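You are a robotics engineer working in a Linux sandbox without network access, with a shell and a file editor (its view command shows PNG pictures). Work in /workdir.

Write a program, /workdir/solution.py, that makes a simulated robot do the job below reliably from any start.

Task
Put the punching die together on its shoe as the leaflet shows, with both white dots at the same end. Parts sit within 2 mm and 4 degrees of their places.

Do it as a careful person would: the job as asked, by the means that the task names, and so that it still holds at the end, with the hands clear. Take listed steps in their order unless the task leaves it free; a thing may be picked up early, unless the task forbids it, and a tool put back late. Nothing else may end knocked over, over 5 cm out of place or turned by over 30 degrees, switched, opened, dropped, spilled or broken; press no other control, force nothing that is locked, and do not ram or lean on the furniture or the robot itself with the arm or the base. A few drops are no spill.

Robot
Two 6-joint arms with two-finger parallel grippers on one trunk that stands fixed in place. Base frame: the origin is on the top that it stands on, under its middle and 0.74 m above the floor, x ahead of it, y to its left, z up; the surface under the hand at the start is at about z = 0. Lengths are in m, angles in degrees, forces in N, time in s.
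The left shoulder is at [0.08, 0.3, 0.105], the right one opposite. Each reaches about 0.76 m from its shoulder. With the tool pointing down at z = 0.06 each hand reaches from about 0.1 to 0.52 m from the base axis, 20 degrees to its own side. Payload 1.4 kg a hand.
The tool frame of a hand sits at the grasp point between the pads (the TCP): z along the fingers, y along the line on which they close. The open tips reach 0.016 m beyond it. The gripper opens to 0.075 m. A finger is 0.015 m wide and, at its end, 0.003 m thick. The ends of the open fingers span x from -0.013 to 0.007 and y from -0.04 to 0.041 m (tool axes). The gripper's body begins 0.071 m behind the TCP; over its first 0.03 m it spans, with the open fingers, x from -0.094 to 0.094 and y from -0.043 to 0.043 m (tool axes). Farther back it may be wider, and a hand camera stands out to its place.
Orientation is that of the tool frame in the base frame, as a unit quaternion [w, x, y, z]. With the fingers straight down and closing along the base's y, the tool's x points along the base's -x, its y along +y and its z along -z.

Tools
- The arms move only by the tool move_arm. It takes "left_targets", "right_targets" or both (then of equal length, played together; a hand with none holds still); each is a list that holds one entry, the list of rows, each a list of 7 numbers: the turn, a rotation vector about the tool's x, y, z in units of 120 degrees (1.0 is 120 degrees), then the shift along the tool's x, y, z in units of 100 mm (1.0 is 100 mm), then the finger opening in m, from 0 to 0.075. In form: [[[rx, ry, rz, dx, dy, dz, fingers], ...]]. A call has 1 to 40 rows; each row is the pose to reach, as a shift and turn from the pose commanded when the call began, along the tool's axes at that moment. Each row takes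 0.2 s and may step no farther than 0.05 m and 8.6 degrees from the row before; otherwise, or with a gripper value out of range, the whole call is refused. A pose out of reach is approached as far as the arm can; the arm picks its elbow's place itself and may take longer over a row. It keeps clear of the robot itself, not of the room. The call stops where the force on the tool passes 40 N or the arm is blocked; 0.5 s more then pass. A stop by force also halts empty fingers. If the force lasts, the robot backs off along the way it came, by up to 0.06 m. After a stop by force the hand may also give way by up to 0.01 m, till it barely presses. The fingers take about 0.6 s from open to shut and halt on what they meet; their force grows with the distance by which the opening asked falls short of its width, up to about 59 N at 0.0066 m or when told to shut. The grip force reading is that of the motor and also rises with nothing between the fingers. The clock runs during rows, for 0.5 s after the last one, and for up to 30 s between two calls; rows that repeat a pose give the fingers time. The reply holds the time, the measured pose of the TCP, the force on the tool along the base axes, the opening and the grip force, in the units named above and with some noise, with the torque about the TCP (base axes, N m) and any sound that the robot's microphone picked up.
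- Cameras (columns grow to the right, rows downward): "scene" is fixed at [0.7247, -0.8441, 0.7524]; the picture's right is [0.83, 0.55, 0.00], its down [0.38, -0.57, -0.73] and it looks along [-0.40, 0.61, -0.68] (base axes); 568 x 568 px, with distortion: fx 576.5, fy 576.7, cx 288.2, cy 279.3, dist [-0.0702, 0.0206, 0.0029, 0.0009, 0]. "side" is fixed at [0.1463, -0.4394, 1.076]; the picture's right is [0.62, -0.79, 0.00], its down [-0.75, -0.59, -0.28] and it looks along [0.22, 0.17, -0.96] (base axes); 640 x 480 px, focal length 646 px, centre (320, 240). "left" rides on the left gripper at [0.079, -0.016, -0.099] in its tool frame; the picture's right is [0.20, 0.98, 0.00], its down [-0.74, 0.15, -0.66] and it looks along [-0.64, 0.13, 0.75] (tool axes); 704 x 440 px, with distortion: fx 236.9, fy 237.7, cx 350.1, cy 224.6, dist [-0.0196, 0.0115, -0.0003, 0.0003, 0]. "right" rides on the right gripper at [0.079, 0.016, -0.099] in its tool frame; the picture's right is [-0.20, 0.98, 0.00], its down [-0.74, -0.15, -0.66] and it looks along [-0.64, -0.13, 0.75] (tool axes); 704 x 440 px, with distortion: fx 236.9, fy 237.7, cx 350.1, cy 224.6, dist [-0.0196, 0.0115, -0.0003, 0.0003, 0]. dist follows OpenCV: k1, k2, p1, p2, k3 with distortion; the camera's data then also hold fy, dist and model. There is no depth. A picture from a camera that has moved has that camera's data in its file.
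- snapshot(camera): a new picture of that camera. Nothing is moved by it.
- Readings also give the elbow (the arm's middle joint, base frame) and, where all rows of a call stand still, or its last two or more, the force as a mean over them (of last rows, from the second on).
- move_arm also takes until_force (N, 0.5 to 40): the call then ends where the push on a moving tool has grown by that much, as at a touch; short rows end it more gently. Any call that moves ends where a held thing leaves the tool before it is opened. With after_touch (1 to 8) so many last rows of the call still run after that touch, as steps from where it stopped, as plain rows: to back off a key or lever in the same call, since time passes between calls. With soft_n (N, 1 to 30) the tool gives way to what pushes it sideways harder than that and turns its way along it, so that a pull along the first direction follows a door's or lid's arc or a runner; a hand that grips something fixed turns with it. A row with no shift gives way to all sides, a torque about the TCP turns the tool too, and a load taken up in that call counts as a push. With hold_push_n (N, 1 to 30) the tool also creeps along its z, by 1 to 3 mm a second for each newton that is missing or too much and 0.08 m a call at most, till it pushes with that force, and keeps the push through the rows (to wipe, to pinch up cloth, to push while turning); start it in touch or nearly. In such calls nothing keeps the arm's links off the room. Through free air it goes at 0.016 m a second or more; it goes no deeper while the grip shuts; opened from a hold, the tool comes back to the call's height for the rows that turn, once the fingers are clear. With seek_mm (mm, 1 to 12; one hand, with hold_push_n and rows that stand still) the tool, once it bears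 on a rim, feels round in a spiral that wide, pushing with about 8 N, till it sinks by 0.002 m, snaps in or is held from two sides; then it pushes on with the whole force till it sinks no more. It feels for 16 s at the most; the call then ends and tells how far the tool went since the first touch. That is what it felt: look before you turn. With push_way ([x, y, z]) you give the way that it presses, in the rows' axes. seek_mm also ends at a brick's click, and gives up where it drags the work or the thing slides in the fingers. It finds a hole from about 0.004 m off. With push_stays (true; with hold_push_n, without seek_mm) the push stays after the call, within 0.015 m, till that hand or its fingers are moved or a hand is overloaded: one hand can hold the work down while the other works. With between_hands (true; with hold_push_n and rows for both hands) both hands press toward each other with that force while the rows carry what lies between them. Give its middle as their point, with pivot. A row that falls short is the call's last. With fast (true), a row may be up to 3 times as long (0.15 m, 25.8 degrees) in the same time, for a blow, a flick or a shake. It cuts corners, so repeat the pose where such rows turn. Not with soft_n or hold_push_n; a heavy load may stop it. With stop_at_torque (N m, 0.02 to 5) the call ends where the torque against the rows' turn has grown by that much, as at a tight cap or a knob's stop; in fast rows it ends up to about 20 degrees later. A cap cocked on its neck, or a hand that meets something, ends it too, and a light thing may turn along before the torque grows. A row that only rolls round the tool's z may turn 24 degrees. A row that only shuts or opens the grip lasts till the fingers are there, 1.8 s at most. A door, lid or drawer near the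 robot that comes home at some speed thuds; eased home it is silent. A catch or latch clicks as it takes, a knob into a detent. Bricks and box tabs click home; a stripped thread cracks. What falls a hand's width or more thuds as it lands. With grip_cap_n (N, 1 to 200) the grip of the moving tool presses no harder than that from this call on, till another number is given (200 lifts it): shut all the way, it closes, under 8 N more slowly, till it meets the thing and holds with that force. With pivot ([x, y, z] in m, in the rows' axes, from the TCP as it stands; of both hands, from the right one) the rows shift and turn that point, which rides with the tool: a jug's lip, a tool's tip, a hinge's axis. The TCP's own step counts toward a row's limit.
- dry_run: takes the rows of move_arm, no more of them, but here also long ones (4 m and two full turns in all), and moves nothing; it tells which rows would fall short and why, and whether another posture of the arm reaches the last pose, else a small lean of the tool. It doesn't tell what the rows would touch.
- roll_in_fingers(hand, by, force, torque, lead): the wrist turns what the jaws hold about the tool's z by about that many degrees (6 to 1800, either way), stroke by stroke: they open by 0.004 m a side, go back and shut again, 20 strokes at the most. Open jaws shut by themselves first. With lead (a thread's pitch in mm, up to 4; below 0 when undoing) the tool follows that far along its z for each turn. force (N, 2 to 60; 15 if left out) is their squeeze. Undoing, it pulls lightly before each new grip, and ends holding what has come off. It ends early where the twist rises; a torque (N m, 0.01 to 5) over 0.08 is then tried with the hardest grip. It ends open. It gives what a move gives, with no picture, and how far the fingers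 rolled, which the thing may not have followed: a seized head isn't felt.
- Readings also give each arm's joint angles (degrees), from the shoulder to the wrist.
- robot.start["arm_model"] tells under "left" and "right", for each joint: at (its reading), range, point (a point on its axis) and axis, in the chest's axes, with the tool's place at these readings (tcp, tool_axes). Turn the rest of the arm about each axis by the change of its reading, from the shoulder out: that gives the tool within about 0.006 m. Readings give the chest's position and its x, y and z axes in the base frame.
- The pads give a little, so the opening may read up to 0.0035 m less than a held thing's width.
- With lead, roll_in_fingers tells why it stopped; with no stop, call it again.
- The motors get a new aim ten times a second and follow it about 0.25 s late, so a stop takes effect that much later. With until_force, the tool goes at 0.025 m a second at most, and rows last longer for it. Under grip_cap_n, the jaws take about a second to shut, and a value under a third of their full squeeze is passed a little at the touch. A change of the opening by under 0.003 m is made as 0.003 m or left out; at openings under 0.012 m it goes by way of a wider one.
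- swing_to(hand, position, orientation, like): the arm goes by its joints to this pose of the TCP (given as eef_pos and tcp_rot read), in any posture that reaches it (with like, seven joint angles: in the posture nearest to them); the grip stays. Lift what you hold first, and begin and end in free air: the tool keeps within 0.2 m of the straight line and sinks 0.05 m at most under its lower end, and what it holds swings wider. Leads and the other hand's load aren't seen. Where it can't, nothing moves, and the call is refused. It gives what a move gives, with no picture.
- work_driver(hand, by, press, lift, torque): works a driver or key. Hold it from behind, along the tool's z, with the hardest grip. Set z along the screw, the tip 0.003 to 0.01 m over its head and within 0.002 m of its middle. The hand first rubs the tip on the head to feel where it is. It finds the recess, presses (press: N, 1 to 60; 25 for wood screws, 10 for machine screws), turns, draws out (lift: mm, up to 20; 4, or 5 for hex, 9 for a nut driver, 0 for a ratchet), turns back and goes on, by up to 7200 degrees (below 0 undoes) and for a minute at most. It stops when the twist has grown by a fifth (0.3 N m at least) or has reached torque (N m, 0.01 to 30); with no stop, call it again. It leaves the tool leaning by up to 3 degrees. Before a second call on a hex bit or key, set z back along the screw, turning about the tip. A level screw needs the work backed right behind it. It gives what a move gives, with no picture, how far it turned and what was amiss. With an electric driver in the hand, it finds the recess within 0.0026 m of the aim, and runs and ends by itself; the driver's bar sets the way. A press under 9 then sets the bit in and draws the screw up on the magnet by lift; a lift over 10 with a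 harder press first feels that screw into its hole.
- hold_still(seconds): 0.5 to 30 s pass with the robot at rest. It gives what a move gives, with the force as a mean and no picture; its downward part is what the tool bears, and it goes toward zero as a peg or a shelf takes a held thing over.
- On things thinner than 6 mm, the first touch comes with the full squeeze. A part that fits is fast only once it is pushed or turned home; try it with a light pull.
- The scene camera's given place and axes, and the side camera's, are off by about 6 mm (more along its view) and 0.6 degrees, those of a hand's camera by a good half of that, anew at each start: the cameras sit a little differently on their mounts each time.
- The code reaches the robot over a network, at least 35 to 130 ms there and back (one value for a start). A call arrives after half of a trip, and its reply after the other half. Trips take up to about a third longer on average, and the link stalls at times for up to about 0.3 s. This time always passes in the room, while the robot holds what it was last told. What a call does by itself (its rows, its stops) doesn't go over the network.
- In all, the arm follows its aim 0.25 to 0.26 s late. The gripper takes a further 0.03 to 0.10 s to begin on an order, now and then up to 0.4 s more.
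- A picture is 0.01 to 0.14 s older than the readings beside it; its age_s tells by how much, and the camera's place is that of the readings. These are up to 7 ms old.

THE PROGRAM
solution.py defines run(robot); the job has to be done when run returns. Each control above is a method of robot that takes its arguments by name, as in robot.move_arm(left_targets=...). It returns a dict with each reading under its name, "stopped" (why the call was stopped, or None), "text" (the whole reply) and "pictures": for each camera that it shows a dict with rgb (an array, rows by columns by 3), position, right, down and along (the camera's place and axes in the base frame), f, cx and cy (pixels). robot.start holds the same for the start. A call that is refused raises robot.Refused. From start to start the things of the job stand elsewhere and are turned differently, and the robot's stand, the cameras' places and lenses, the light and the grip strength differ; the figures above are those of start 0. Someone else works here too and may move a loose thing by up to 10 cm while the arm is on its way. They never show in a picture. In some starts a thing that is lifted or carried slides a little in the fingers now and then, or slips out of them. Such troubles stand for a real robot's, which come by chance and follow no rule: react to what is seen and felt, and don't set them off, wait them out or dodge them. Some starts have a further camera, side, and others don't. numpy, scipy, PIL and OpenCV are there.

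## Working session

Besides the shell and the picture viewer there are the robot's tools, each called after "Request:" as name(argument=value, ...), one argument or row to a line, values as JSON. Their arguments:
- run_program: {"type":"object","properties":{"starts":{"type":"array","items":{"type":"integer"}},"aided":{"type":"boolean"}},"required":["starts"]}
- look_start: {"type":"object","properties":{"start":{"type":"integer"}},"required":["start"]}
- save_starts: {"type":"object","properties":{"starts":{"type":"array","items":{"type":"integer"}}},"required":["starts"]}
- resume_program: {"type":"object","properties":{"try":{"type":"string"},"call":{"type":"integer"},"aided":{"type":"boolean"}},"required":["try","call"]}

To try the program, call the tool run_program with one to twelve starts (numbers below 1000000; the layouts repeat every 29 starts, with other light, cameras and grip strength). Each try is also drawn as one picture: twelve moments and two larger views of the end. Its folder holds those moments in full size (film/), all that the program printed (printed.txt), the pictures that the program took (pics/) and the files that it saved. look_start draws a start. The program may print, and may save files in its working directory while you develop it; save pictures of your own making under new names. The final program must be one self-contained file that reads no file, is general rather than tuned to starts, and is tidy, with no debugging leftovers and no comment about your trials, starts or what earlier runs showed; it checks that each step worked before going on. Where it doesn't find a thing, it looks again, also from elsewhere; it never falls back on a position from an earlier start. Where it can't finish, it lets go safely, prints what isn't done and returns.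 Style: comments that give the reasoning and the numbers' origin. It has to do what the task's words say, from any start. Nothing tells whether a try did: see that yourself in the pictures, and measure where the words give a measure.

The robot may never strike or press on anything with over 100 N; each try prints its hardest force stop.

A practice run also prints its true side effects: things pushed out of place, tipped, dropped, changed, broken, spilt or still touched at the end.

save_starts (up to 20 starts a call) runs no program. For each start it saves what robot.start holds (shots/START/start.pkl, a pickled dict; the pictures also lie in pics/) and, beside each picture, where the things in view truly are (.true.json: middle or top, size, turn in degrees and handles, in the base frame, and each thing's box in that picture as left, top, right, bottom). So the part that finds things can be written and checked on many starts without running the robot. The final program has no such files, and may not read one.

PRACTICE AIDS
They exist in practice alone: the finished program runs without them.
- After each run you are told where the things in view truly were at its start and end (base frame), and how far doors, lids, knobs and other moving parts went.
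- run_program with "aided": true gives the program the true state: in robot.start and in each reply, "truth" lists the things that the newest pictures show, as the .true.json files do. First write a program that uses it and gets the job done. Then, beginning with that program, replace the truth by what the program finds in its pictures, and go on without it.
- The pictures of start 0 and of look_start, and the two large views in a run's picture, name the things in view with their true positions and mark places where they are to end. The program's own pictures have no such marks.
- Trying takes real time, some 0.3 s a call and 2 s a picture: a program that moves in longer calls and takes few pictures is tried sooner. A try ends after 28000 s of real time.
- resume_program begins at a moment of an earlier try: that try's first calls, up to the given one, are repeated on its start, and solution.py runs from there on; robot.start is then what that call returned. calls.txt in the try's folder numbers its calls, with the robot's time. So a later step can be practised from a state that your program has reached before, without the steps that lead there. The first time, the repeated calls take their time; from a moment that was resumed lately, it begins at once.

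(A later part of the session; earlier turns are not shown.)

Request:
run_program(
  starts=[463,464,465,466,467,468],
)

```text
start 463: the program ran to its end; ended at 765 s after 413 calls; force stops 0; side effects: none; picture: runs/043_start463/film.png
truly, at the start (base frame, m): die shoe middle [0.374, -0.071, 0.012], turned -5.0 degrees; guide pillar middle [0.099, 0.071, 0.06], turned -45.0 degrees; spacer collar middle [0.703, -0.338, 0.007], turned 116.0 degrees; guide pillar middle [0.139, 0.03, 0.06], turned -45.0 degrees; spacer collar middle [0.526, -0.394, 0.007], turned 9.0 degrees; small die button middle [0.303, -0.399, 0.014], turned 68.0 degrees; red die spring middle [0.433, -0.234, 0.014], turned -133.0 degrees; small punch middle [0.05, -0.095, 0.023], turned -58.0 degrees; large die button middle [0.391, -0.265, 0.014], turned 23.0 degrees; yellow die spring middle [0.483, -0.165, 0.014], turned -51.0 degrees; large punch middle [0.156, -0.09, 0.023], turned -163.0 degrees; stripper plate middle [0.156, 0.183, 0.006], turned 16.0 degrees; top plate middle [0.591, -0.238, 0.023], turned 133.0 degrees; spotting blue tin middle [0.269, 0.41, 0.03], turned -45.0 degrees; leaflet middle [0.584, 0.041, 0.133], turned -46.0 degrees
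truly, at the end (base frame, m): die shoe middle [0.374, -0.071, 0.012], turned -5.0 degrees; guide pillar middle [0.448, -0.077, 0.061], turned -10.0 degrees; spacer collar middle [0.447, -0.078, 0.031], turned 149.0 degrees; guide pillar middle [0.3, -0.065, 0.061], turned -81.0 degrees; spacer collar middle [0.3, -0.065, 0.031], turned 64.0 degrees; small die button middle [0.349, -0.069, 0.019], turned 163.0 degrees; red die spring middle [0.35, -0.069, 0.06], turned -99.0 degrees; small punch middle [0.349, -0.069, 0.062], turned -53.0 degrees; large die button middle [0.399, -0.073, 0.019], turned 47.0 degrees; yellow die spring middle [0.398, -0.073, 0.06], turned -66.0 degrees; large punch middle [0.399, -0.073, 0.062], turned -179.0 degrees; stripper plate middle [0.374, -0.071, 0.044], turned -5.0 degrees; top plate middle [0.374, -0.071, 0.108], turned 175.0 degrees; spotting blue tin middle [0.269, 0.41, 0.03], turned -45.0 degrees
Setback at 95 s: the small button is not where it was

start 464: the program ran to its end; ended at 865 s after 481 calls; force stops 0; side effects: none; picture: runs/043_start464/film.png
truly, at the start (base frame, m): die shoe middle [0.54, -0.189, 0.012], turned -48.0 degrees; guide pillar middle [0.17, 0.0, 0.06], turned -45.0 degrees; spacer collar middle [0.493, -0.292, 0.007], turned -57.0 degrees; guide pillar middle [0.21, -0.04, 0.06], turned -45.0 degrees; spacer collar middle [0.462, -0.254, 0.007], turned 63.0 degrees; small die button middle [0.433, -0.104, 0.014], turned 80.0 degrees; red die spring middle [0.467, -0.445, 0.014], turned -73.0 degrees; small punch middle [0.343, -0.283, 0.023], turned -146.0 degrees; large die button middle [0.427, -0.381, 0.014], turned 85.0 degrees; yellow die spring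 middle [0.561, -0.461, 0.014], turned 54.0 degrees; large punch middle [0.403, -0.29, 0.023], turned -77.0 degrees; stripper plate middle [0.352, -0.018, 0.006], turned -7.0 degrees; top plate middle [0.411, -0.516, 0.023], turned 144.0 degrees; spotting blue tin middle [0.339, 0.339, 0.03], turned -45.0 degrees; leaflet middle [0.614, 0.003, 0.133], turned -49.0 degrees
truly, at the end (base frame, m): die shoe middle [0.54, -0.189, 0.012], turned -48.0 degrees; guide pillar middle [0.489, -0.134, 0.061], turned -94.0 degrees; guide pillar middle [0.589, -0.243, 0.061], turned -104.0 degrees; spacer collar middle [0.589, -0.244, 0.031], turned 64.0 degrees; small die button middle [0.523, -0.17, 0.019], turned 62.0 degrees; red die spring middle [0.523, -0.171, 0.06], turned -40.0 degrees; small punch middle [0.523, -0.171, 0.062], turned -134.0 degrees; large die button middle [0.556, -0.207, 0.019], turned 105.0 degrees; yellow die spring middle [0.556, -0.207, 0.06], turned 119.0 degrees; large punch middle [0.557, -0.207, 0.062], turned -65.0 degrees; stripper plate middle [0.539, -0.189, 0.044], turned -47.0 degrees; top plate middle [0.539, -0.188, 0.108], turned 133.0 degrees; spotting blue tin middle [0.339, 0.339, 0.03], turned -45.0 degrees
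Setback at 95 s: the small button is not where it was
Setback at 368 s: the pillar does not go in

start 465: the program ran to its end; ended at 805 s after 444 calls; force stops 0; side effects: none; picture: runs/043_start465/film.png
truly, at the start (base frame, m): die shoe middle [0.373, -0.141, 0.012], turned 144.0 degrees; guide pillar middle [0.134, 0.035, 0.06], turned -45.0 degrees; spacer collar middle [0.372, -0.309, 0.007], turned 136.0 degrees; guide pillar middle [0.175, -0.005, 0.06], turned -45.0 degrees; spacer collar middle [0.524, -0.266, 0.007], turned -144.0 degrees; small die button middle [0.512, -0.452, 0.014], turned 179.0 degrees; red die spring middle [0.477, -0.366, 0.014], turned -165.0 degrees; small punch middle [0.185, -0.061, 0.023], turned -157.0 degrees; large die button middle [0.648, -0.416, 0.014], turned -46.0 degrees; yellow die spring middle [0.451, -0.308, 0.014], turned 119.0 degrees; large punch middle [0.273, -0.182, 0.023], turned 45.0 degrees; stripper plate middle [0.281, 0.185, 0.006], turned -174.0 degrees; top plate middle [0.633, -0.281, 0.023], turned -50.0 degrees; spotting blue tin middle [0.304, 0.375, 0.03], turned -45.0 degrees; leaflet middle [0.641, 0.008, 0.133], turned -44.0 degrees
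truly, at the end (base frame, m): die shoe middle [0.373, -0.141, 0.012], turned 144.0 degrees; guide pillar middle [0.313, -0.098, 0.061], turned -91.0 degrees; spacer collar middle [0.433, -0.184, 0.031], turned 152.0 degrees; guide pillar middle [0.434, -0.184, 0.061], turned -101.0 degrees; spacer collar middle [0.313, -0.098, 0.031], turned -108.0 degrees; small die button middle [0.393, -0.156, 0.019], turned -136.0 degrees; red die spring middle [0.393, -0.156, 0.06], turned -108.0 degrees; small punch middle [0.393, -0.155, 0.062], turned 168.0 degrees; large die button middle [0.353, -0.127, 0.019], turned -2.0 degrees; yellow die spring middle [0.352, -0.127, 0.06], turned 143.0 degrees; large punch middle [0.353, -0.127, 0.062], turned 49.0 degrees; stripper plate middle [0.373, -0.141, 0.044], turned 145.0 degrees; top plate middle [0.374, -0.141, 0.108], turned -35.0 degrees; spotting blue tin middle [0.304, 0.375, 0.03], turned -45.0 degrees

start 466: the program ran to its end; ended at 720 s after 382 calls; force stops 0; side effects: none; picture: runs/043_start466/film.png
truly, at the start (base frame, m): die shoe middle [0.39, -0.094, 0.012], turned -35.0 degrees; guide pillar middle [0.099, 0.071, 0.06], turned -45.0 degrees; spacer collar middle [0.278, -0.17, 0.007], turned 58.0 degrees; guide pillar middle [0.139, 0.03, 0.06], turned -45.0 degrees; spacer collar middle [0.586, -0.307, 0.007], turned 81.0 degrees; small die button middle [0.428, -0.425, 0.014], turned 23.0 degrees; red die spring middle [0.506, -0.195, 0.014], turned -119.0 degrees; small punch middle [0.146, -0.105, 0.023], turned 177.0 degrees; large die button middle [0.42, -0.29, 0.014], turned -175.0 degrees; yellow die spring middle [0.308, -0.231, 0.014], turned 57.0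 degrees; large punch middle [0.249, -0.307, 0.023], turned -128.0 degrees; stripper plate middle [0.206, 0.102, 0.006], turned 109.0 degrees; top plate middle [0.748, -0.306, 0.023], turned -57.0 degrees; spotting blue tin middle [0.269, 0.41, 0.03], turned -45.0 degrees; leaflet middle [0.552, 0.047, 0.133], turned -38.0 degrees
truly, at the end (base frame, m): die shoe middle [0.39, -0.094, 0.012], turned -35.0 degrees; guide pillar middle [0.33, -0.051, 0.061], turned -80.0 degrees; spacer collar middle [0.33, -0.051, 0.031], turned 76.0 degrees; guide pillar middle [0.451, -0.136, 0.061], turned -91.0 degrees; spacer collar middle [0.451, -0.136, 0.031], turned 110.0 degrees; small die button middle [0.369, -0.079, 0.019], turned 78.0 degrees; red die spring middle [0.37, -0.079, 0.06], turned -91.0 degrees; small punch middle [0.37, -0.079, 0.062], turned 152.0 degrees; large die button middle [0.41, -0.108, 0.019], turned -152.0 degrees; yellow die spring middle [0.411, -0.108, 0.06], turned 111.0 degrees; large punch middle [0.411, -0.108, 0.062], turned -93.0 degrees; stripper plate middle [0.39, -0.093, 0.044], turned -35.0 degrees; top plate middle [0.39, -0.093, 0.108], turned -35.0 degrees; spotting blue tin middle [0.269, 0.41, 0.03], turned -45.0 degrees

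start 467: the program ran to its end; ended at 748 s after 395 calls; force stops 0; side effects: none; picture: runs/043_start467/film.png
truly, at the start (base frame, m): die shoe middle [0.358, -0.123, 0.012], turned -44.0 degrees; guide pillar middle [0.099, 0.071, 0.06], turned -45.0 degrees; spacer collar middle [0.276, -0.185, 0.007], turned 101.0 degrees; guide pillar middle [0.139, 0.03, 0.06], turned -45.0 degrees; spacer collar middle [0.264, -0.404, 0.007], turned 28.0 degrees; small die button middle [0.503, -0.243, 0.014], turned -88.0 degrees; red die spring middle [0.545, -0.286, 0.014], turned -171.0 degrees; small punch middle [0.157, -0.033, 0.023], turned -87.0 degrees; large die button middle [0.349, -0.24, 0.014], turned -78.0 degrees; yellow die spring middle [0.561, -0.509, 0.014], turned -8.0 degrees; large punch middle [0.212, -0.209, 0.023], turned 166.0 degrees; stripper plate middle [0.208, 0.163, 0.006], turned -88.0 degrees; top plate middle [0.427, -0.035, 0.023], turned 142.0 degrees; spotting blue tin middle [0.269, 0.41, 0.03], turned -45.0 degrees; leaflet middle [0.621, 0.005, 0.133], turned -42.0 degrees
truly, at the end (base frame, m): die shoe middle [0.358, -0.123, 0.012], turned -44.0 degrees; guide pillar middle [0.411, -0.173, 0.061], turned -19.0 degrees; spacer collar middle [0.304, -0.072, 0.031], turned 118.0 degrees; guide pillar middle [0.304, -0.071, 0.061], turned -78.0 degrees; spacer collar middle [0.411, -0.174, 0.031], turned 74.0 degrees; small die button middle [0.34, -0.106, 0.019], turned -51.0 degrees; red die spring middle [0.339, -0.105, 0.06], turned -133.0 degrees; small punch middle [0.339, -0.105, 0.062], turned -121.0 degrees; large die button middle [0.376, -0.141, 0.019], turned -61.0 degrees;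 yellow die spring middle [0.375, -0.139, 0.06], turned 59.0 degrees; large punch middle [0.375, -0.14, 0.062], turned -178.0 degrees; stripper plate middle [0.358, -0.123, 0.044], turned -44.0 degrees; top plate middle [0.358, -0.121, 0.108], turned 136.0 degrees; spotting blue tin middle [0.269, 0.41, 0.03], turned -45.0 degrees

start 468: the program ran to its end; ended at 826 s after 428 calls; force stops 0; side effects: none; picture: runs/043_start468/film.png
truly, at the start (base frame, m): die shoe middle [0.402, -0.129, 0.012], turned -37.0 degrees; guide pillar middle [0.099, 0.071, 0.06], turned -45.0 degrees; spacer collar middle [0.499, -0.078, 0.007], turned 160.0 degrees; guide pillar middle [0.139, 0.03, 0.06], turned -45.0 degrees; spacer collar middle [0.345, -0.214, 0.007], turned 29.0 degrees; small die button middle [0.379, -0.372, 0.014], turned -1.0 degrees; red die spring middle [0.669, -0.334, 0.014], turned -164.0 degrees; small punch middle [0.058, -0.069, 0.023], turned -9.0 degrees; large die button middle [0.215, -0.295, 0.014], turned 2.0 degrees; yellow die spring middle [0.54, -0.185, 0.014], turned -169.0 degrees; large punch middle [0.145, -0.253, 0.023], turned -124.0 degrees; stripper plate middle [0.237, 0.227, 0.006], turned -10.0 degrees; top plate middle [0.519, -0.375, 0.023], turned -123.0 degrees; spotting blue tin middle [0.269, 0.41, 0.03], turned -45.0 degrees; leaflet middle [0.633, -0.005, 0.133], turned -49.0 degrees
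truly, at the end (base frame, m): die shoe middle [0.402, -0.129, 0.012], turned -37.0 degrees; guide pillar middle [0.461, -0.173, 0.061], turned -111.0 degrees; spacer collar middle [0.462, -0.173, 0.031], turned 158.0 degrees; guide pillar middle [0.343, -0.085, 0.061], turned -81.0 degrees; spacer collar middle [0.343, -0.085, 0.031], turned 53.0 degrees; small die button middle [0.382, -0.114, 0.019], turned 43.0 degrees; red die spring middle [0.382, -0.114, 0.06], turned -143.0 degrees; small punch middle [0.382, -0.114, 0.062], turned 14.0 degrees; large die button middle [0.422, -0.144, 0.019], turned 36.0 degrees; yellow die spring middle [0.423, -0.144, 0.06], turned -125.0 degrees; large punch middle [0.423, -0.143, 0.062], turned 19.0 degrees; stripper plate middle [0.402, -0.129, 0.044], turned -37.0 degrees; top plate middle [0.402, -0.129, 0.108], turned -37.0 degrees; spotting blue tin middle [0.269, 0.41, 0.03], turned -45.0 degrees
```

```bash
cd /workdir; ls -p runs/043_start467 | head -12; ls runs/043_start467/film | head -20; f=$(ls shots/*/pics/*.true.json | head -1); head -c 600 $f
```

```text
calls.txt
film/
film.png
pics/
printed.txt
solution.py
00_0s.png
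01_26s.png
02_66s.png
03_98s.png
04_126s.png
05_182s.png
06_228s.png
07_323s.png
08_404s.png
09_504s.png
10_697s.png
11_748s.png
{"time_s": 0.0, "things": [{"name": "die shoe", "centre": [0.54, -0.189, 0.012], "size": [0.196, 0.09, 0.024], "yaw": -48.0, "tilt": 0, "foot_top_z": [0.0, 0.024], "box": [-16, 211, 70, 298]}, {"name": "guide pillar", "centre": [0.17, 0.0, 0.06], "size": [0.016, 0.016, 0.112], "yaw": -45.0, "tilt": 0, "foot_top_z": [0.004, 0.116]}, {"name": "spacer collar", "centre": [0.493, -0.292, 0.007], "size": [0.027, 0.027, 0.014], "yaw": -57.0, "tilt": 0, "foot_top_z": [0.0, 0.014]}, {"name": "guide pillar", "centre": [0.21, -0.04, 0.06], "size": [0.016, 0.016, 0.112], "yaw": -45.0, "tilt": 0, "foot_top
```

```bash
cd /workdir && cat src/30_parts.py
```

```text
# ---------------------------------------------------------------------------
# The parts. Sizes are as measured in close pictures. A part's frame lies in
# the middle of its foot; on the plates x runs away from the white dot.
# ---------------------------------------------------------------------------

class Kind:
    """A shape: solids, and rims (diameter, z, x, y) of the bores and dots on top of them.

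    The weight (N) is that of so much steel, or as the wrist's sag under it tells.
    """

    def __init__(self, name, solids, rims=(), weight=0.5):
        self.name, self.solids, self.weight = name, solids, weight
        self.rims = [circle(d / 2 * MM, *np.multiply(place, MM)) for d, *place in rims]
        self.points = np.vstack([solid.points for solid in solids])
        self.height = self.points[:, 2].max()
        self.radius = norm(self.points[:, :2]).max()
        self.size = norm(self.points).max()
        self.round = all(isinstance(solid, Cylinder) for solid in solids)
        self.squat = self.round and self.height < 3 * self.radius  # tilted by 30 degrees, it falls back on its foot
        self.slender = self.round and not self.squat

    @property
    def lying(self):
        """A round part's pose when it has fallen over along x; a punch lies on its tip and its head."""
        head, shank = self.solids[0], self.solids[-1]
        slope = np.arctan2(head.r - shank.r, head.z0)
        return shift(-self.height / 2, 0, shank.r * np.cos(slope)) @ spin(1, np.pi / 2 - slope)


def rod(diameter, z0, z1, bevel=0.0):
    return Cylinder(diameter * MM, z0 * MM, z1 * MM, bevel * MM)


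def slab(length, width, thickness):
    return Box(length * MM, width * MM, 0, thickness * MM)


SHOE = Kind("shoe", [slab(196, 90, 24)],
            [(16.2, 24, -74, 0), (16.2, 24, 74, 0), (22.2, 24, -25, 0), (28.2, 24, 25, 0), (8, 24, -50, -28.6)])
STRIPPER = Kind("stripper plate", [slab(180, 36, 11)],
                [(16.5, 11, -74, 0), (16.5, 11, 74, 0), (21, 11, -25, 0), (27, 11, 25, 0), (8, 11, -50, -11)], 4.8)
TOP_PLATE = Kind("top plate", [slab(184, 44, 18), rod(20, 18, 45.5)], [(16.7, 18, -74, 0), (16.7, 18, 74, 0)], 3.7)
PILLAR = Kind("pillar", [Shaft(15.9 * MM, 112 * MM)], weight=1.7)
COLLAR = Kind("collar", [rod(28, 0, 14, 0.8)], [(17, 13.5)])
SMALL_BUTTON = Kind("small button", [rod(21.8, 0, 28, 1)], [(8.6, 27)])
LARGE_BUTTON = Kind("large button", [rod(27.6, 0, 28, 1)], [(13.7, 27)])
RED_SPRING = Kind("red spring", [rod(20, 0, 28, 0.5)], [(9.8, 28)])
YELLOW_SPRING = Kind("yellow spring", [rod(26, 0, 28, 0.5)], [(14.7, 28)])
SMALL_PUNCH = Kind("small punch", [rod(18, 36, 46), rod(8, 0, 36)])
LARGE_PUNCH = Kind("large punch", [rod(24, 36, 46), rod(13, 0, 36)])
RACK = Kind("rack", [slab(222, 48, 25)], [(17, 25, -85, 0), (17, 25, -28.3, 0), (9.5, 25, 28.3, 0), (14.5, 25, 85, 0)])
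# The leaflet leans back by 30 degrees on an easel; its face looks along -y.
LEAFLET_FACE = np.array([(-210, -96, 0), (210, -96, 0), (210, 54, 265), (-210, 54, 265)]) * MM
LEAFLET = Kind("leaflet", [Solid(np.vstack([LEAFLET_FACE, LEAFLET_FACE + [0, MM, 0]]))])
EASEL = Kind("easel", [Solid(np.vstack([LEAFLET_FACE, LEAFLET_FACE[:2] * [1, -1, 1]]))])
DOTS = {SHOE: SHOE.rims[-1].mean(0), STRIPPER: STRIPPER.rims[-1].mean(0)}


class Thing:
    def __init__(self, kind, pose):
        self.kind, self.pose = kind, pose
        self.doubted = 0  # how often it has been looked for and found where it was thought to be
        self.missed = []  # the hand and the pitch of each grasp that has failed since it was last held

    @property
    def middle(self):
        return apply(self.pose, self.kind.height / 2 * UP)

    @property
    def fallen(self):
        return lean_of(self.pose) > 45 * DEG

    @property
    def ground(self):
        """A level frame on the bench under its middle."""
        return shift(self.middle * [1, 1, 0])

    @property
    def directed(self):
        """Whether it matters how it is turned on the bench."""
        return self.fallen or not self.kind.round

    def distance(self, points):
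        local = apply(inverse(self.pose), points)
        return np.min([solid.distance(local) for solid in self.kind.solids], 0)

    def hides(self, eye, points, grow):
        back = inverse(self.pose)
        eye, points = apply(back, eye), apply(back, points)
        return np.any([solid.hides(eye, points, grow) for solid in self.kind.solids], 0)


# ---------------------------------------------------------------------------
# The gripper, in its tool frame, as measured in pictures of it (mm).
# ---------------------------------------------------------------------------

OPEN = 0.075
# A finger's corners: x, distance outward from its pad, z.
FINGER = np.array([(7, 0, 16), (7, 3, 16), (-3, 0, 16), (-3, 3, 16), (7, 8, -8), (-26, 0, -8), (7, 26, -48),
                   (-62, 0, -50), (-62, 26, -50), (7, 0, -68), (7, 26, -68), (-62, 0, -68), (-62, 26, -68)]) * MM
FINGERTIP = np.array([6, 1.5, 15.5]) * MM
GRIPPER_BODY = Box(0.086, 0.09, -0.115, -0.062, x=-0.044)


def on_both_fingers(points, opening):
    points = np.atleast_2d(points) + [0, opening / 2, 0]
    return points, points * [1, -1, 1]


@functools.lru_cache(maxsize=None)
def gripper_shape(opening):
    return Kind("gripper", [GRIPPER_BODY] + [Solid(corners) for corners in on_both_fingers(FINGER, opening)])
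```

```bash
cd /workdir && sed -n 1,110p src/50_pictures.py; sed -n 1,191p src/60_fit.py
```

```text
# ---------------------------------------------------------------------------
# Pictures, and the calibration of the arms from the grain of the bench top.
# ---------------------------------------------------------------------------

GAMMA = 2.2
SIFT = cv2.SIFT_create(1200, contrastThreshold=0.01, edgeThreshold=12)


def tints(rgb):
    """Log brightness, red over green, and green over blue."""
    level = np.log(rgb + 4)
    return level @ np.array([[1 / 3, 1, 0], [1 / 3, -1, 1], [1 / 3, 0, -1]], np.float32)


class Picture:
    def __init__(self, arm, data):
        self.arm, self.rgb = arm, data["rgb"]
        self.focal = np.array([data["f"], data.get("fy", data["f"])])
        self.centre = np.array([data["cx"], data["cy"]]) - 0.5  # pixel middles lie on whole numbers here
        self.dist = np.array(data.get("dist", np.zeros(5)), float)
        self.q = joints_for(arm.hand, given_camera_pose(data) @ inverse(arm.given_mount))
        if np.isnan(self.q).any():
            self.q = arm.q
        self.pose = arm.pose_at(self.q) @ arm.mount
        self.width = arm.width
        self.own = np.zeros(6)  # this picture's turn and shift beyond the arm's errors

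    @property
    def eye(self):
        return self.pose[:3, 3]

    @property
    def tool(self):
        return self.pose @ inverse(self.arm.mount)

    @property
    def gripper(self):
        return Thing(gripper_shape(self.width), self.tool)

    def project(self, points, pose=None):
        """Pixels of points; those behind the camera land far outside the picture."""
        pose = self.pose if pose is None else pose
        local = (points - pose[:3, 3]) @ pose[:3, :3]
        ahead = local[..., 2] > 0.005
        depth = np.where(ahead, local[..., 2], 1)
        a, b = np.where(ahead, local[..., 0] / depth, 9), local[..., 1] / depth
        k1, k2, p1, p2, k3 = self.dist
        r = np.minimum(a * a + b * b, 4)
        gain = 1 + r * (k1 + r * (k2 + r * k3))
        return np.stack([a * gain + 2 * p1 * a * b + p2 * (r + 2 * a * a),
                         b * gain + p1 * (r + 2 * b * b) + 2 * p2 * a * b], -1) * self.focal + self.centre

    def rays(self, pixels):
        """Directions in the camera's frame, scaled to a depth of 1."""
        matrix = np.array([[self.focal[0], 0, self.centre[0]], [0, self.focal[1], self.centre[1]], [0, 0, 1]])
        flat = cv2.undistortPoints(np.asarray(pixels, float).reshape(-1, 1, 2), matrix, self.dist)[:, 0]
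        return np.c_[flat, np.ones(len(flat))]

    def inside(self, pixels, margin=0):
        size = np.array(self.rgb.shape[1::-1])
        return ((pixels >= margin) & (pixels <= size - 1 - margin)).all(-1)

    @staticmethod
    def sample(image, pixels):
        return cv2.remap(image, pixels.astype(np.float32), None, cv2.INTER_LINEAR)

    def clear_of_gripper(self):
        mask = np.ones(self.rgb.shape[:2], np.uint8)
        for solid in gripper_shape(self.width).solids:
            outline = cv2.convexHull(self.project(solid.points, self.arm.mount).astype(np.int32))
            cv2.fillConvexPoly(mask, outline, 0)
        return cv2.erode(mask, np.ones((5, 5), np.uint8))

    def tints_beside_wood(self):
        """Tints as differences from the bench's wood, which takes out the light and the camera's cast."""
        tint = tints(self.rgb.astype(np.float32))
        rows, columns = np.mgrid[4:tint.shape[0]:8, 4:tint.shape[1]:8].reshape(2, -1)
        looks_down = self.rays(np.c_[columns, rows]) @ self.pose[2, :3] < -0.4
        some = tint[rows, columns][looks_down]
        woody = some[(abs(some[:, 1] - 0.22) < 0.17) & (abs(some[:, 2] - 0.42) < 0.27) & (some[:, 0] > 3.8)]
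        return tint - (np.median(woody, 0) if len(woody) > 20 else np.float32([4.8, 0.2, 0.4]))

    def wood(self):
        tint = cv2.GaussianBlur(self.tints_beside_wood(), (0, 0), 1)
        return ((abs(tint) < [0.7, 0.05, 0.11]).all(-1) & (self.clear_of_gripper() > 0)).astype(np.float32)

    def find_grain(self):
        """Features of the wood, taken in a view from straight above so that all pictures agree."""
        height = self.eye[2]
        self.cell, half = max(height / 300, 0.7 * MM), 300
        middle = self.eye[:2] + self.pose[:2, 2] * height
        steps = np.arange(-half, half) * self.cell
        spots = np.stack(np.broadcast_arrays(middle[0] + steps[:, None], middle[1] + steps, 0.0), -1)
        pixels = self.project(spots)
        valid = ((self.sample(self.wood(), pixels) > 0.99) & (norm(spots - self.eye) < 2.4 * height)).astype(np.float32)
        grey = np.log(self.sample(self.rgb.mean(2, dtype=np.float32), pixels) + 4)
        shade = cv2.GaussianBlur(grey * valid, (0, 0), 12) / (cv2.GaussianBlur(valid, (0, 0), 12) + 1e-6)
        view = np.clip(128 + 700 * (grey - shade) * valid, 0, 255).astype(np.uint8)
        found = SIFT.detect(view, cv2.erode(valid.astype(np.uint8), np.ones((11, 11), np.uint8)))
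        found = [cv2.KeyPoint(*k.pt, k.size, 0, k.response, k.octave)
                 for k in {k.pt: k for k in found if k.size < 14}.values()]
        self.grain = np.zeros((0, 3))
        if len(found) >= 10:
            found, marks = SIFT.compute(view, found)
            cells = np.array([k.pt[::-1] for k in found]) - 0.25 - half
            self.grain = np.c_[middle + cells * self.cell, np.zeros(len(cells))]
            self.grain_marks = np.sqrt(marks / (marks.sum(1, keepdims=True) + 1e-6)).astype(np.float16)
            self.grain_rays = self.rays(self.project(self.grain))


# ---------------------------------------------------------------------------
# Measuring a thing's pose by laying its model's edges on those in pictures.
# ---------------------------------------------------------------------------

LIGHT = ((np.arange(256) / 255) ** GAMMA).astype(np.float32)
# Brightness and two colour differences; these count extra, since the wood's grain hardly shows in them.
CHANNELS = np.array([[0.33, 0.34, 0.33], [1.2, -1.2, 0], [0, 1, -1]], np.float32).T
EDGE_STEP = 2.0  # pixels between the points at which an edge is looked for
FAINT_EDGE = 3.0  # grey levels per pixel: about the strongest of the wood's grain


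def spaced_along(starts, ends, step):
    """Evenly spaced points on a chain of straight pieces, with their directions."""
    lengths = norm(ends - starts)
    before = np.r_[0, np.cumsum(lengths)]
    at = np.arange(step / 2, before[-1], step)
    piece = np.searchsorted(before, at) - 1
    along = unit(ends - starts)[piece]
    return starts[piece] + along * (at - before[piece])[:, None], along


def visible_edges(thing, picture, others):
    """Points and directions of the thing's edges that nothing known hides from the picture."""
    eye = apply(inverse(thing.pose), picture.eye)
    pixel = norm(eye - [0, 0, thing.kind.height / 2]) / picture.focal[0]
    step = max(EDGE_STEP * pixel, thing.kind.radius / 30)
    chains = [solid.edges(eye) for solid in thing.kind.solids]
    chains += [(rim, np.roll(rim, -1, 0)) for rim in thing.kind.rims if eye[2] > rim[0, 2]]
    pieces = [spaced_along(*chain, step) for chain in chains]
    owner = np.concatenate([np.full(len(piece[0]), i) for i, piece in enumerate(pieces)])
    points, along = map(np.vstack, zip(*pieces))
    seen = np.ones(len(points), bool)
    for i, solid in enumerate(thing.kind.solids):
        seen &= (owner == i) | ~solid.hides(eye, points, -0.1 * MM - 1.2 * MM * (owner.max() >= len(thing.kind.solids)))
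    points, along = apply(thing.pose, points[seen]), along[seen] @ thing.pose[:3, :3].T
    seen = picture.inside(picture.project(points), 6)
    # An edge within a pixel or two of something in front of it cannot be told from that thing's.
    seen &= ~picture.gripper.hides(picture.eye, points, 0.8 * MM)
    nearer = points + unit(picture.eye - points) * 3 * pixel
    for other in others:
        offset = other.pose[:3, 3] - picture.eye
        aside = norm(np.cross(offset, unit(thing.pose[:3, 3] - picture.eye)))
        if other is not thing and aside < other.kind.size + thing.kind.size:
            seen &= ~other.hides(picture.eye, nearer, pixel)
    for shoe in (other for other in others if other.kind is SHOE and thing.kind is PILLAR):
        # A hole behind a pillar's faint foot would be taken for it, and so would its own shadow.
        rays = points - picture.eye
        behind = points + rays * (SHOE.height - points[:, 2:]) / np.minimum(rays[:, 2:], -MM)
        holes = apply(shoe.pose, np.mean(SHOE.rims[:2], 1))
        seen &= (cdist(behind, holes).min(1) > 11 * MM) & (shoe.distance(points) > 10 * MM)
    return points[seen], along[seen]


def edge_frames(picture, points, along):
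    pixels = picture.project(points)
    way = unit(picture.project(points + along * 1e-4) - pixels)
    return pixels, way, way[:, ::-1] * [1, -1]


def nearest_edges(picture, points, along, reach):
    """For each point the picture's edge beside it: pixel, normal and strength.

    Blur acts on the light itself, so the edge is placed in linear light and not in grey levels.
    """
    pixels, way, normal = edge_frames(picture, points, along)
    offsets = np.arange(-reach - 2, reach + 2.01, 0.5)
    grid = (pixels[:, None, None] + normal[:, None, None] * offsets[:, None, None]
            + way[:, None, None] * np.array([-1, 0, 1])[:, None])
    light = picture.sample(cv2.LUT(picture.rgb, LIGHT), grid.reshape(len(points), -1, 2))
    light = light.reshape(len(points), -1, 3, 3).mean(2)
    grey_per_light = 255 / GAMMA * (light.mean(1, keepdims=True) + 0.003) ** (1 / GAMMA - 1)
    slope = norm(gaussian_filter1d((light * grey_per_light) @ CHANNELS, 1.2, axis=1, order=1)) * 2
    peak = np.zeros(slope.shape, bool)
    peak[:, 4:-4] = (slope[:, 4:-4] >= slope[:, 3:-5]) & (slope[:, 4:-4] > slope[:, 5:-3])
    best = np.clip(np.argmax(slope * peak * np.exp(-(offsets / reach) ** 2), 1), 1, len(offsets) - 2)
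    before, top, after = (slope[np.arange(len(points)), best + i] for i in (-1, 0, 1))
    found = offsets[best] + np.clip(0.25 * (before - after) / np.minimum(before - 2 * top + after, -1e-6), -0.5, 0.5)
    return pixels + normal * found[:, None], normal, top * peak[np.arange(len(points)), best]


def agreement(picture, pixels, way):
    """For each set of pixels, how nearly the picture's slopes run across edges that lie that way."""
    smooth = cv2.GaussianBlur(picture.rgb.astype(np.float32) @ CHANNELS, (0, 0), 0.8)
    by_x, by_y = (picture.sample(cv2.Sobel(smooth, -1, *order, scale=1 / 8), pixels) for order in ((1, 0), (0, 1)))
    cosine, sine = way.astype(np.float32).T[..., None]
    across, lengthwise = norm(by_x * sine - by_y * cosine), norm(by_x * cosine + by_y * sine)
    return ((across - lengthwise) / (across + lengthwise + 5)).mean(1)


def best_shift(picture, points, along, reach):
    """The shift in whole pixels at which the edges agree best with the picture."""
    pixels, way, _ = edge_frames(picture, *(a[::1 + len(points) // 150] for a in (points, along)))
    shifts = np.array(list(itertools.product(range(-reach, reach + 1), repeat=2)))
    return shifts[agreement(picture, pixels + shifts[:, None], way).argmax()]


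def best_move(thing, moves, picture, others):
    """The thing's pose after that one of many small moves with which its edges agree best with the picture."""
    points, along = visible_edges(thing, picture, others)
    if not len(points):
        return thing.pose
    points, along = (a[::1 + len(points) // 150] for a in (points, along))
    return moves[agreement(picture, picture.project(apply(moves, points)), edge_frames(picture, points, along)[1]).argmax()] @ thing.pose


class Fit:
    """Moves things as one rigid body until their edges lie on those in the pictures.

    spread tells how far the body may be off: turns, then shifts, in the axes of the anchor.
    With search (pixels) the first picture is searched that far before the fine steps.
    With an earlier picture of a held thing, only the change since then counts: the camera rides
    on the gripper, so whatever misleads the fit in both pictures drops out.
    Afterwards: move (to be applied to the poses), support (the share of the visible edges
    that the pictures bear out) and count (of edge points).
    """

    def __init__(self, things, pictures, spread, others=(), anchor=None, search=0, reaches=(4, 2.5, 1.5), earlier=None):
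        self.anchor = things[0].pose if anchor is None else anchor
        self.spread = np.r_[np.maximum(spread, 1e-6), 0.2]  # the last: outlines seem up to 0.2 pixels wider or narrower
        self.x = np.zeros(7)
        self.support, self.count = 0.0, 0
        for stage, reach in enumerate((search,) * (search > 0) + tuple(reaches)):
            moved = [Thing(thing.kind, self.move @ thing.pose) for thing in things]
            around = moved + [other for other in others if other not in things]
            views = []
            for picture in pictures:
                points, along = map(np.vstack, zip(*(visible_edges(thing, picture, around) for thing in moved)))
                if len(points) < 6:
                    continue
                if search and not stage:
                    pixels, _, normal = edge_frames(picture, points, along)
                    found = pixels + best_shift(picture, points, along, reach), normal, np.full(len(points), 20.0)
                    views = [(picture, apply(inverse(self.move), points), *found, np.zeros(len(points)))]
                    break
                found = nearest_edges(picture, points, along, reach)
                if earlier:
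                    back = earlier.pose @ inverse(self.move @ picture.pose)
                    pixels, _, strength = nearest_edges(earlier, apply(back, points), along @ back[:3, :3].T, reach)
                    found = found[0] - pixels + earlier.project(apply(back, points)), found[1], np.minimum(found[2], strength)
                middle = picture.project(moved[0].middle)
                outward = np.sign(((found[0] - middle) * found[1]).sum(1))
                views.append((picture, apply(inverse(self.move), points), *found, outward))
            if not views:
                self.support, self.count = 0.0, 0
                return
            self.settle(views, max(reach / 4, 0.35))

    @property
    def evidence(self):
        """The number of edge points borne out, beyond those that chance would give."""
        return (self.support - 0.15) * self.count

    @property
    def move(self):
        return self.move_by(self.x)

    def move_by(self, x):
        return self.anchor @ twist(x[:6]) @ inverse(self.anchor)

    def misses(self, views, x):
        move = self.move_by(x)
        return np.concatenate([((picture.project(apply(move, points)) - pixels) * normal).sum(1) + outward * x[6]
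                               for picture, points, pixels, normal, _, outward in views])

    def settle(self, views, tolerance):
        strength = np.concatenate([view[4] for view in views])
        trust = strength ** 2 / (strength ** 2 + (2 * FAINT_EDGE) ** 2)
        misses = self.misses(views, self.x)
        slopes = np.array([self.misses(views, self.x + nudge) - misses for nudge in np.eye(7) * 1e-6]).T * 1e6
        for _ in range(4):
            # Neighbouring points err alike, so each counts as if it were good to 0.7 pixels only.
            weight = trust / (1 + (misses / tolerance) ** 2) / 0.7 ** 2
            matrix = slopes.T @ (slopes * weight[:, None]) + np.diag(self.spread ** -2)
            step = -np.linalg.solve(matrix, slopes.T @ (weight * misses) + self.x / self.spread ** 2)
            self.x, misses = self.x + step, misses + slopes @ step
        self.support, self.count = np.mean(trust / (1 + (misses / 0.8) ** 4)), len(misses)


def best_fit(thing, poses, picture, spread, others, anchor=None, **how):
    """Fits the thing from each of these poses; gives the best support and the pose that goes with it."""
    others = [other for other in others if other is not thing]
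    fits = [Fit([Thing(thing.kind, pose)], [picture], spread, others, anchor, **how) for pose in poses]
    best = int(np.argmax([fit.support for fit in fits]))
    trace("fit", f"best {best} of {len(fits)}", thing, fits[best])
    return fits[best].support, fits[best].move @ poses[best]


def spread_of(shift_mm, height_mm=0.0, yaw_deg=0.0, lean_deg=0.0):
    return np.r_[lean_deg * DEG, lean_deg * DEG, yaw_deg * DEG, shift_mm * MM, shift_mm * MM, height_mm * MM]
```

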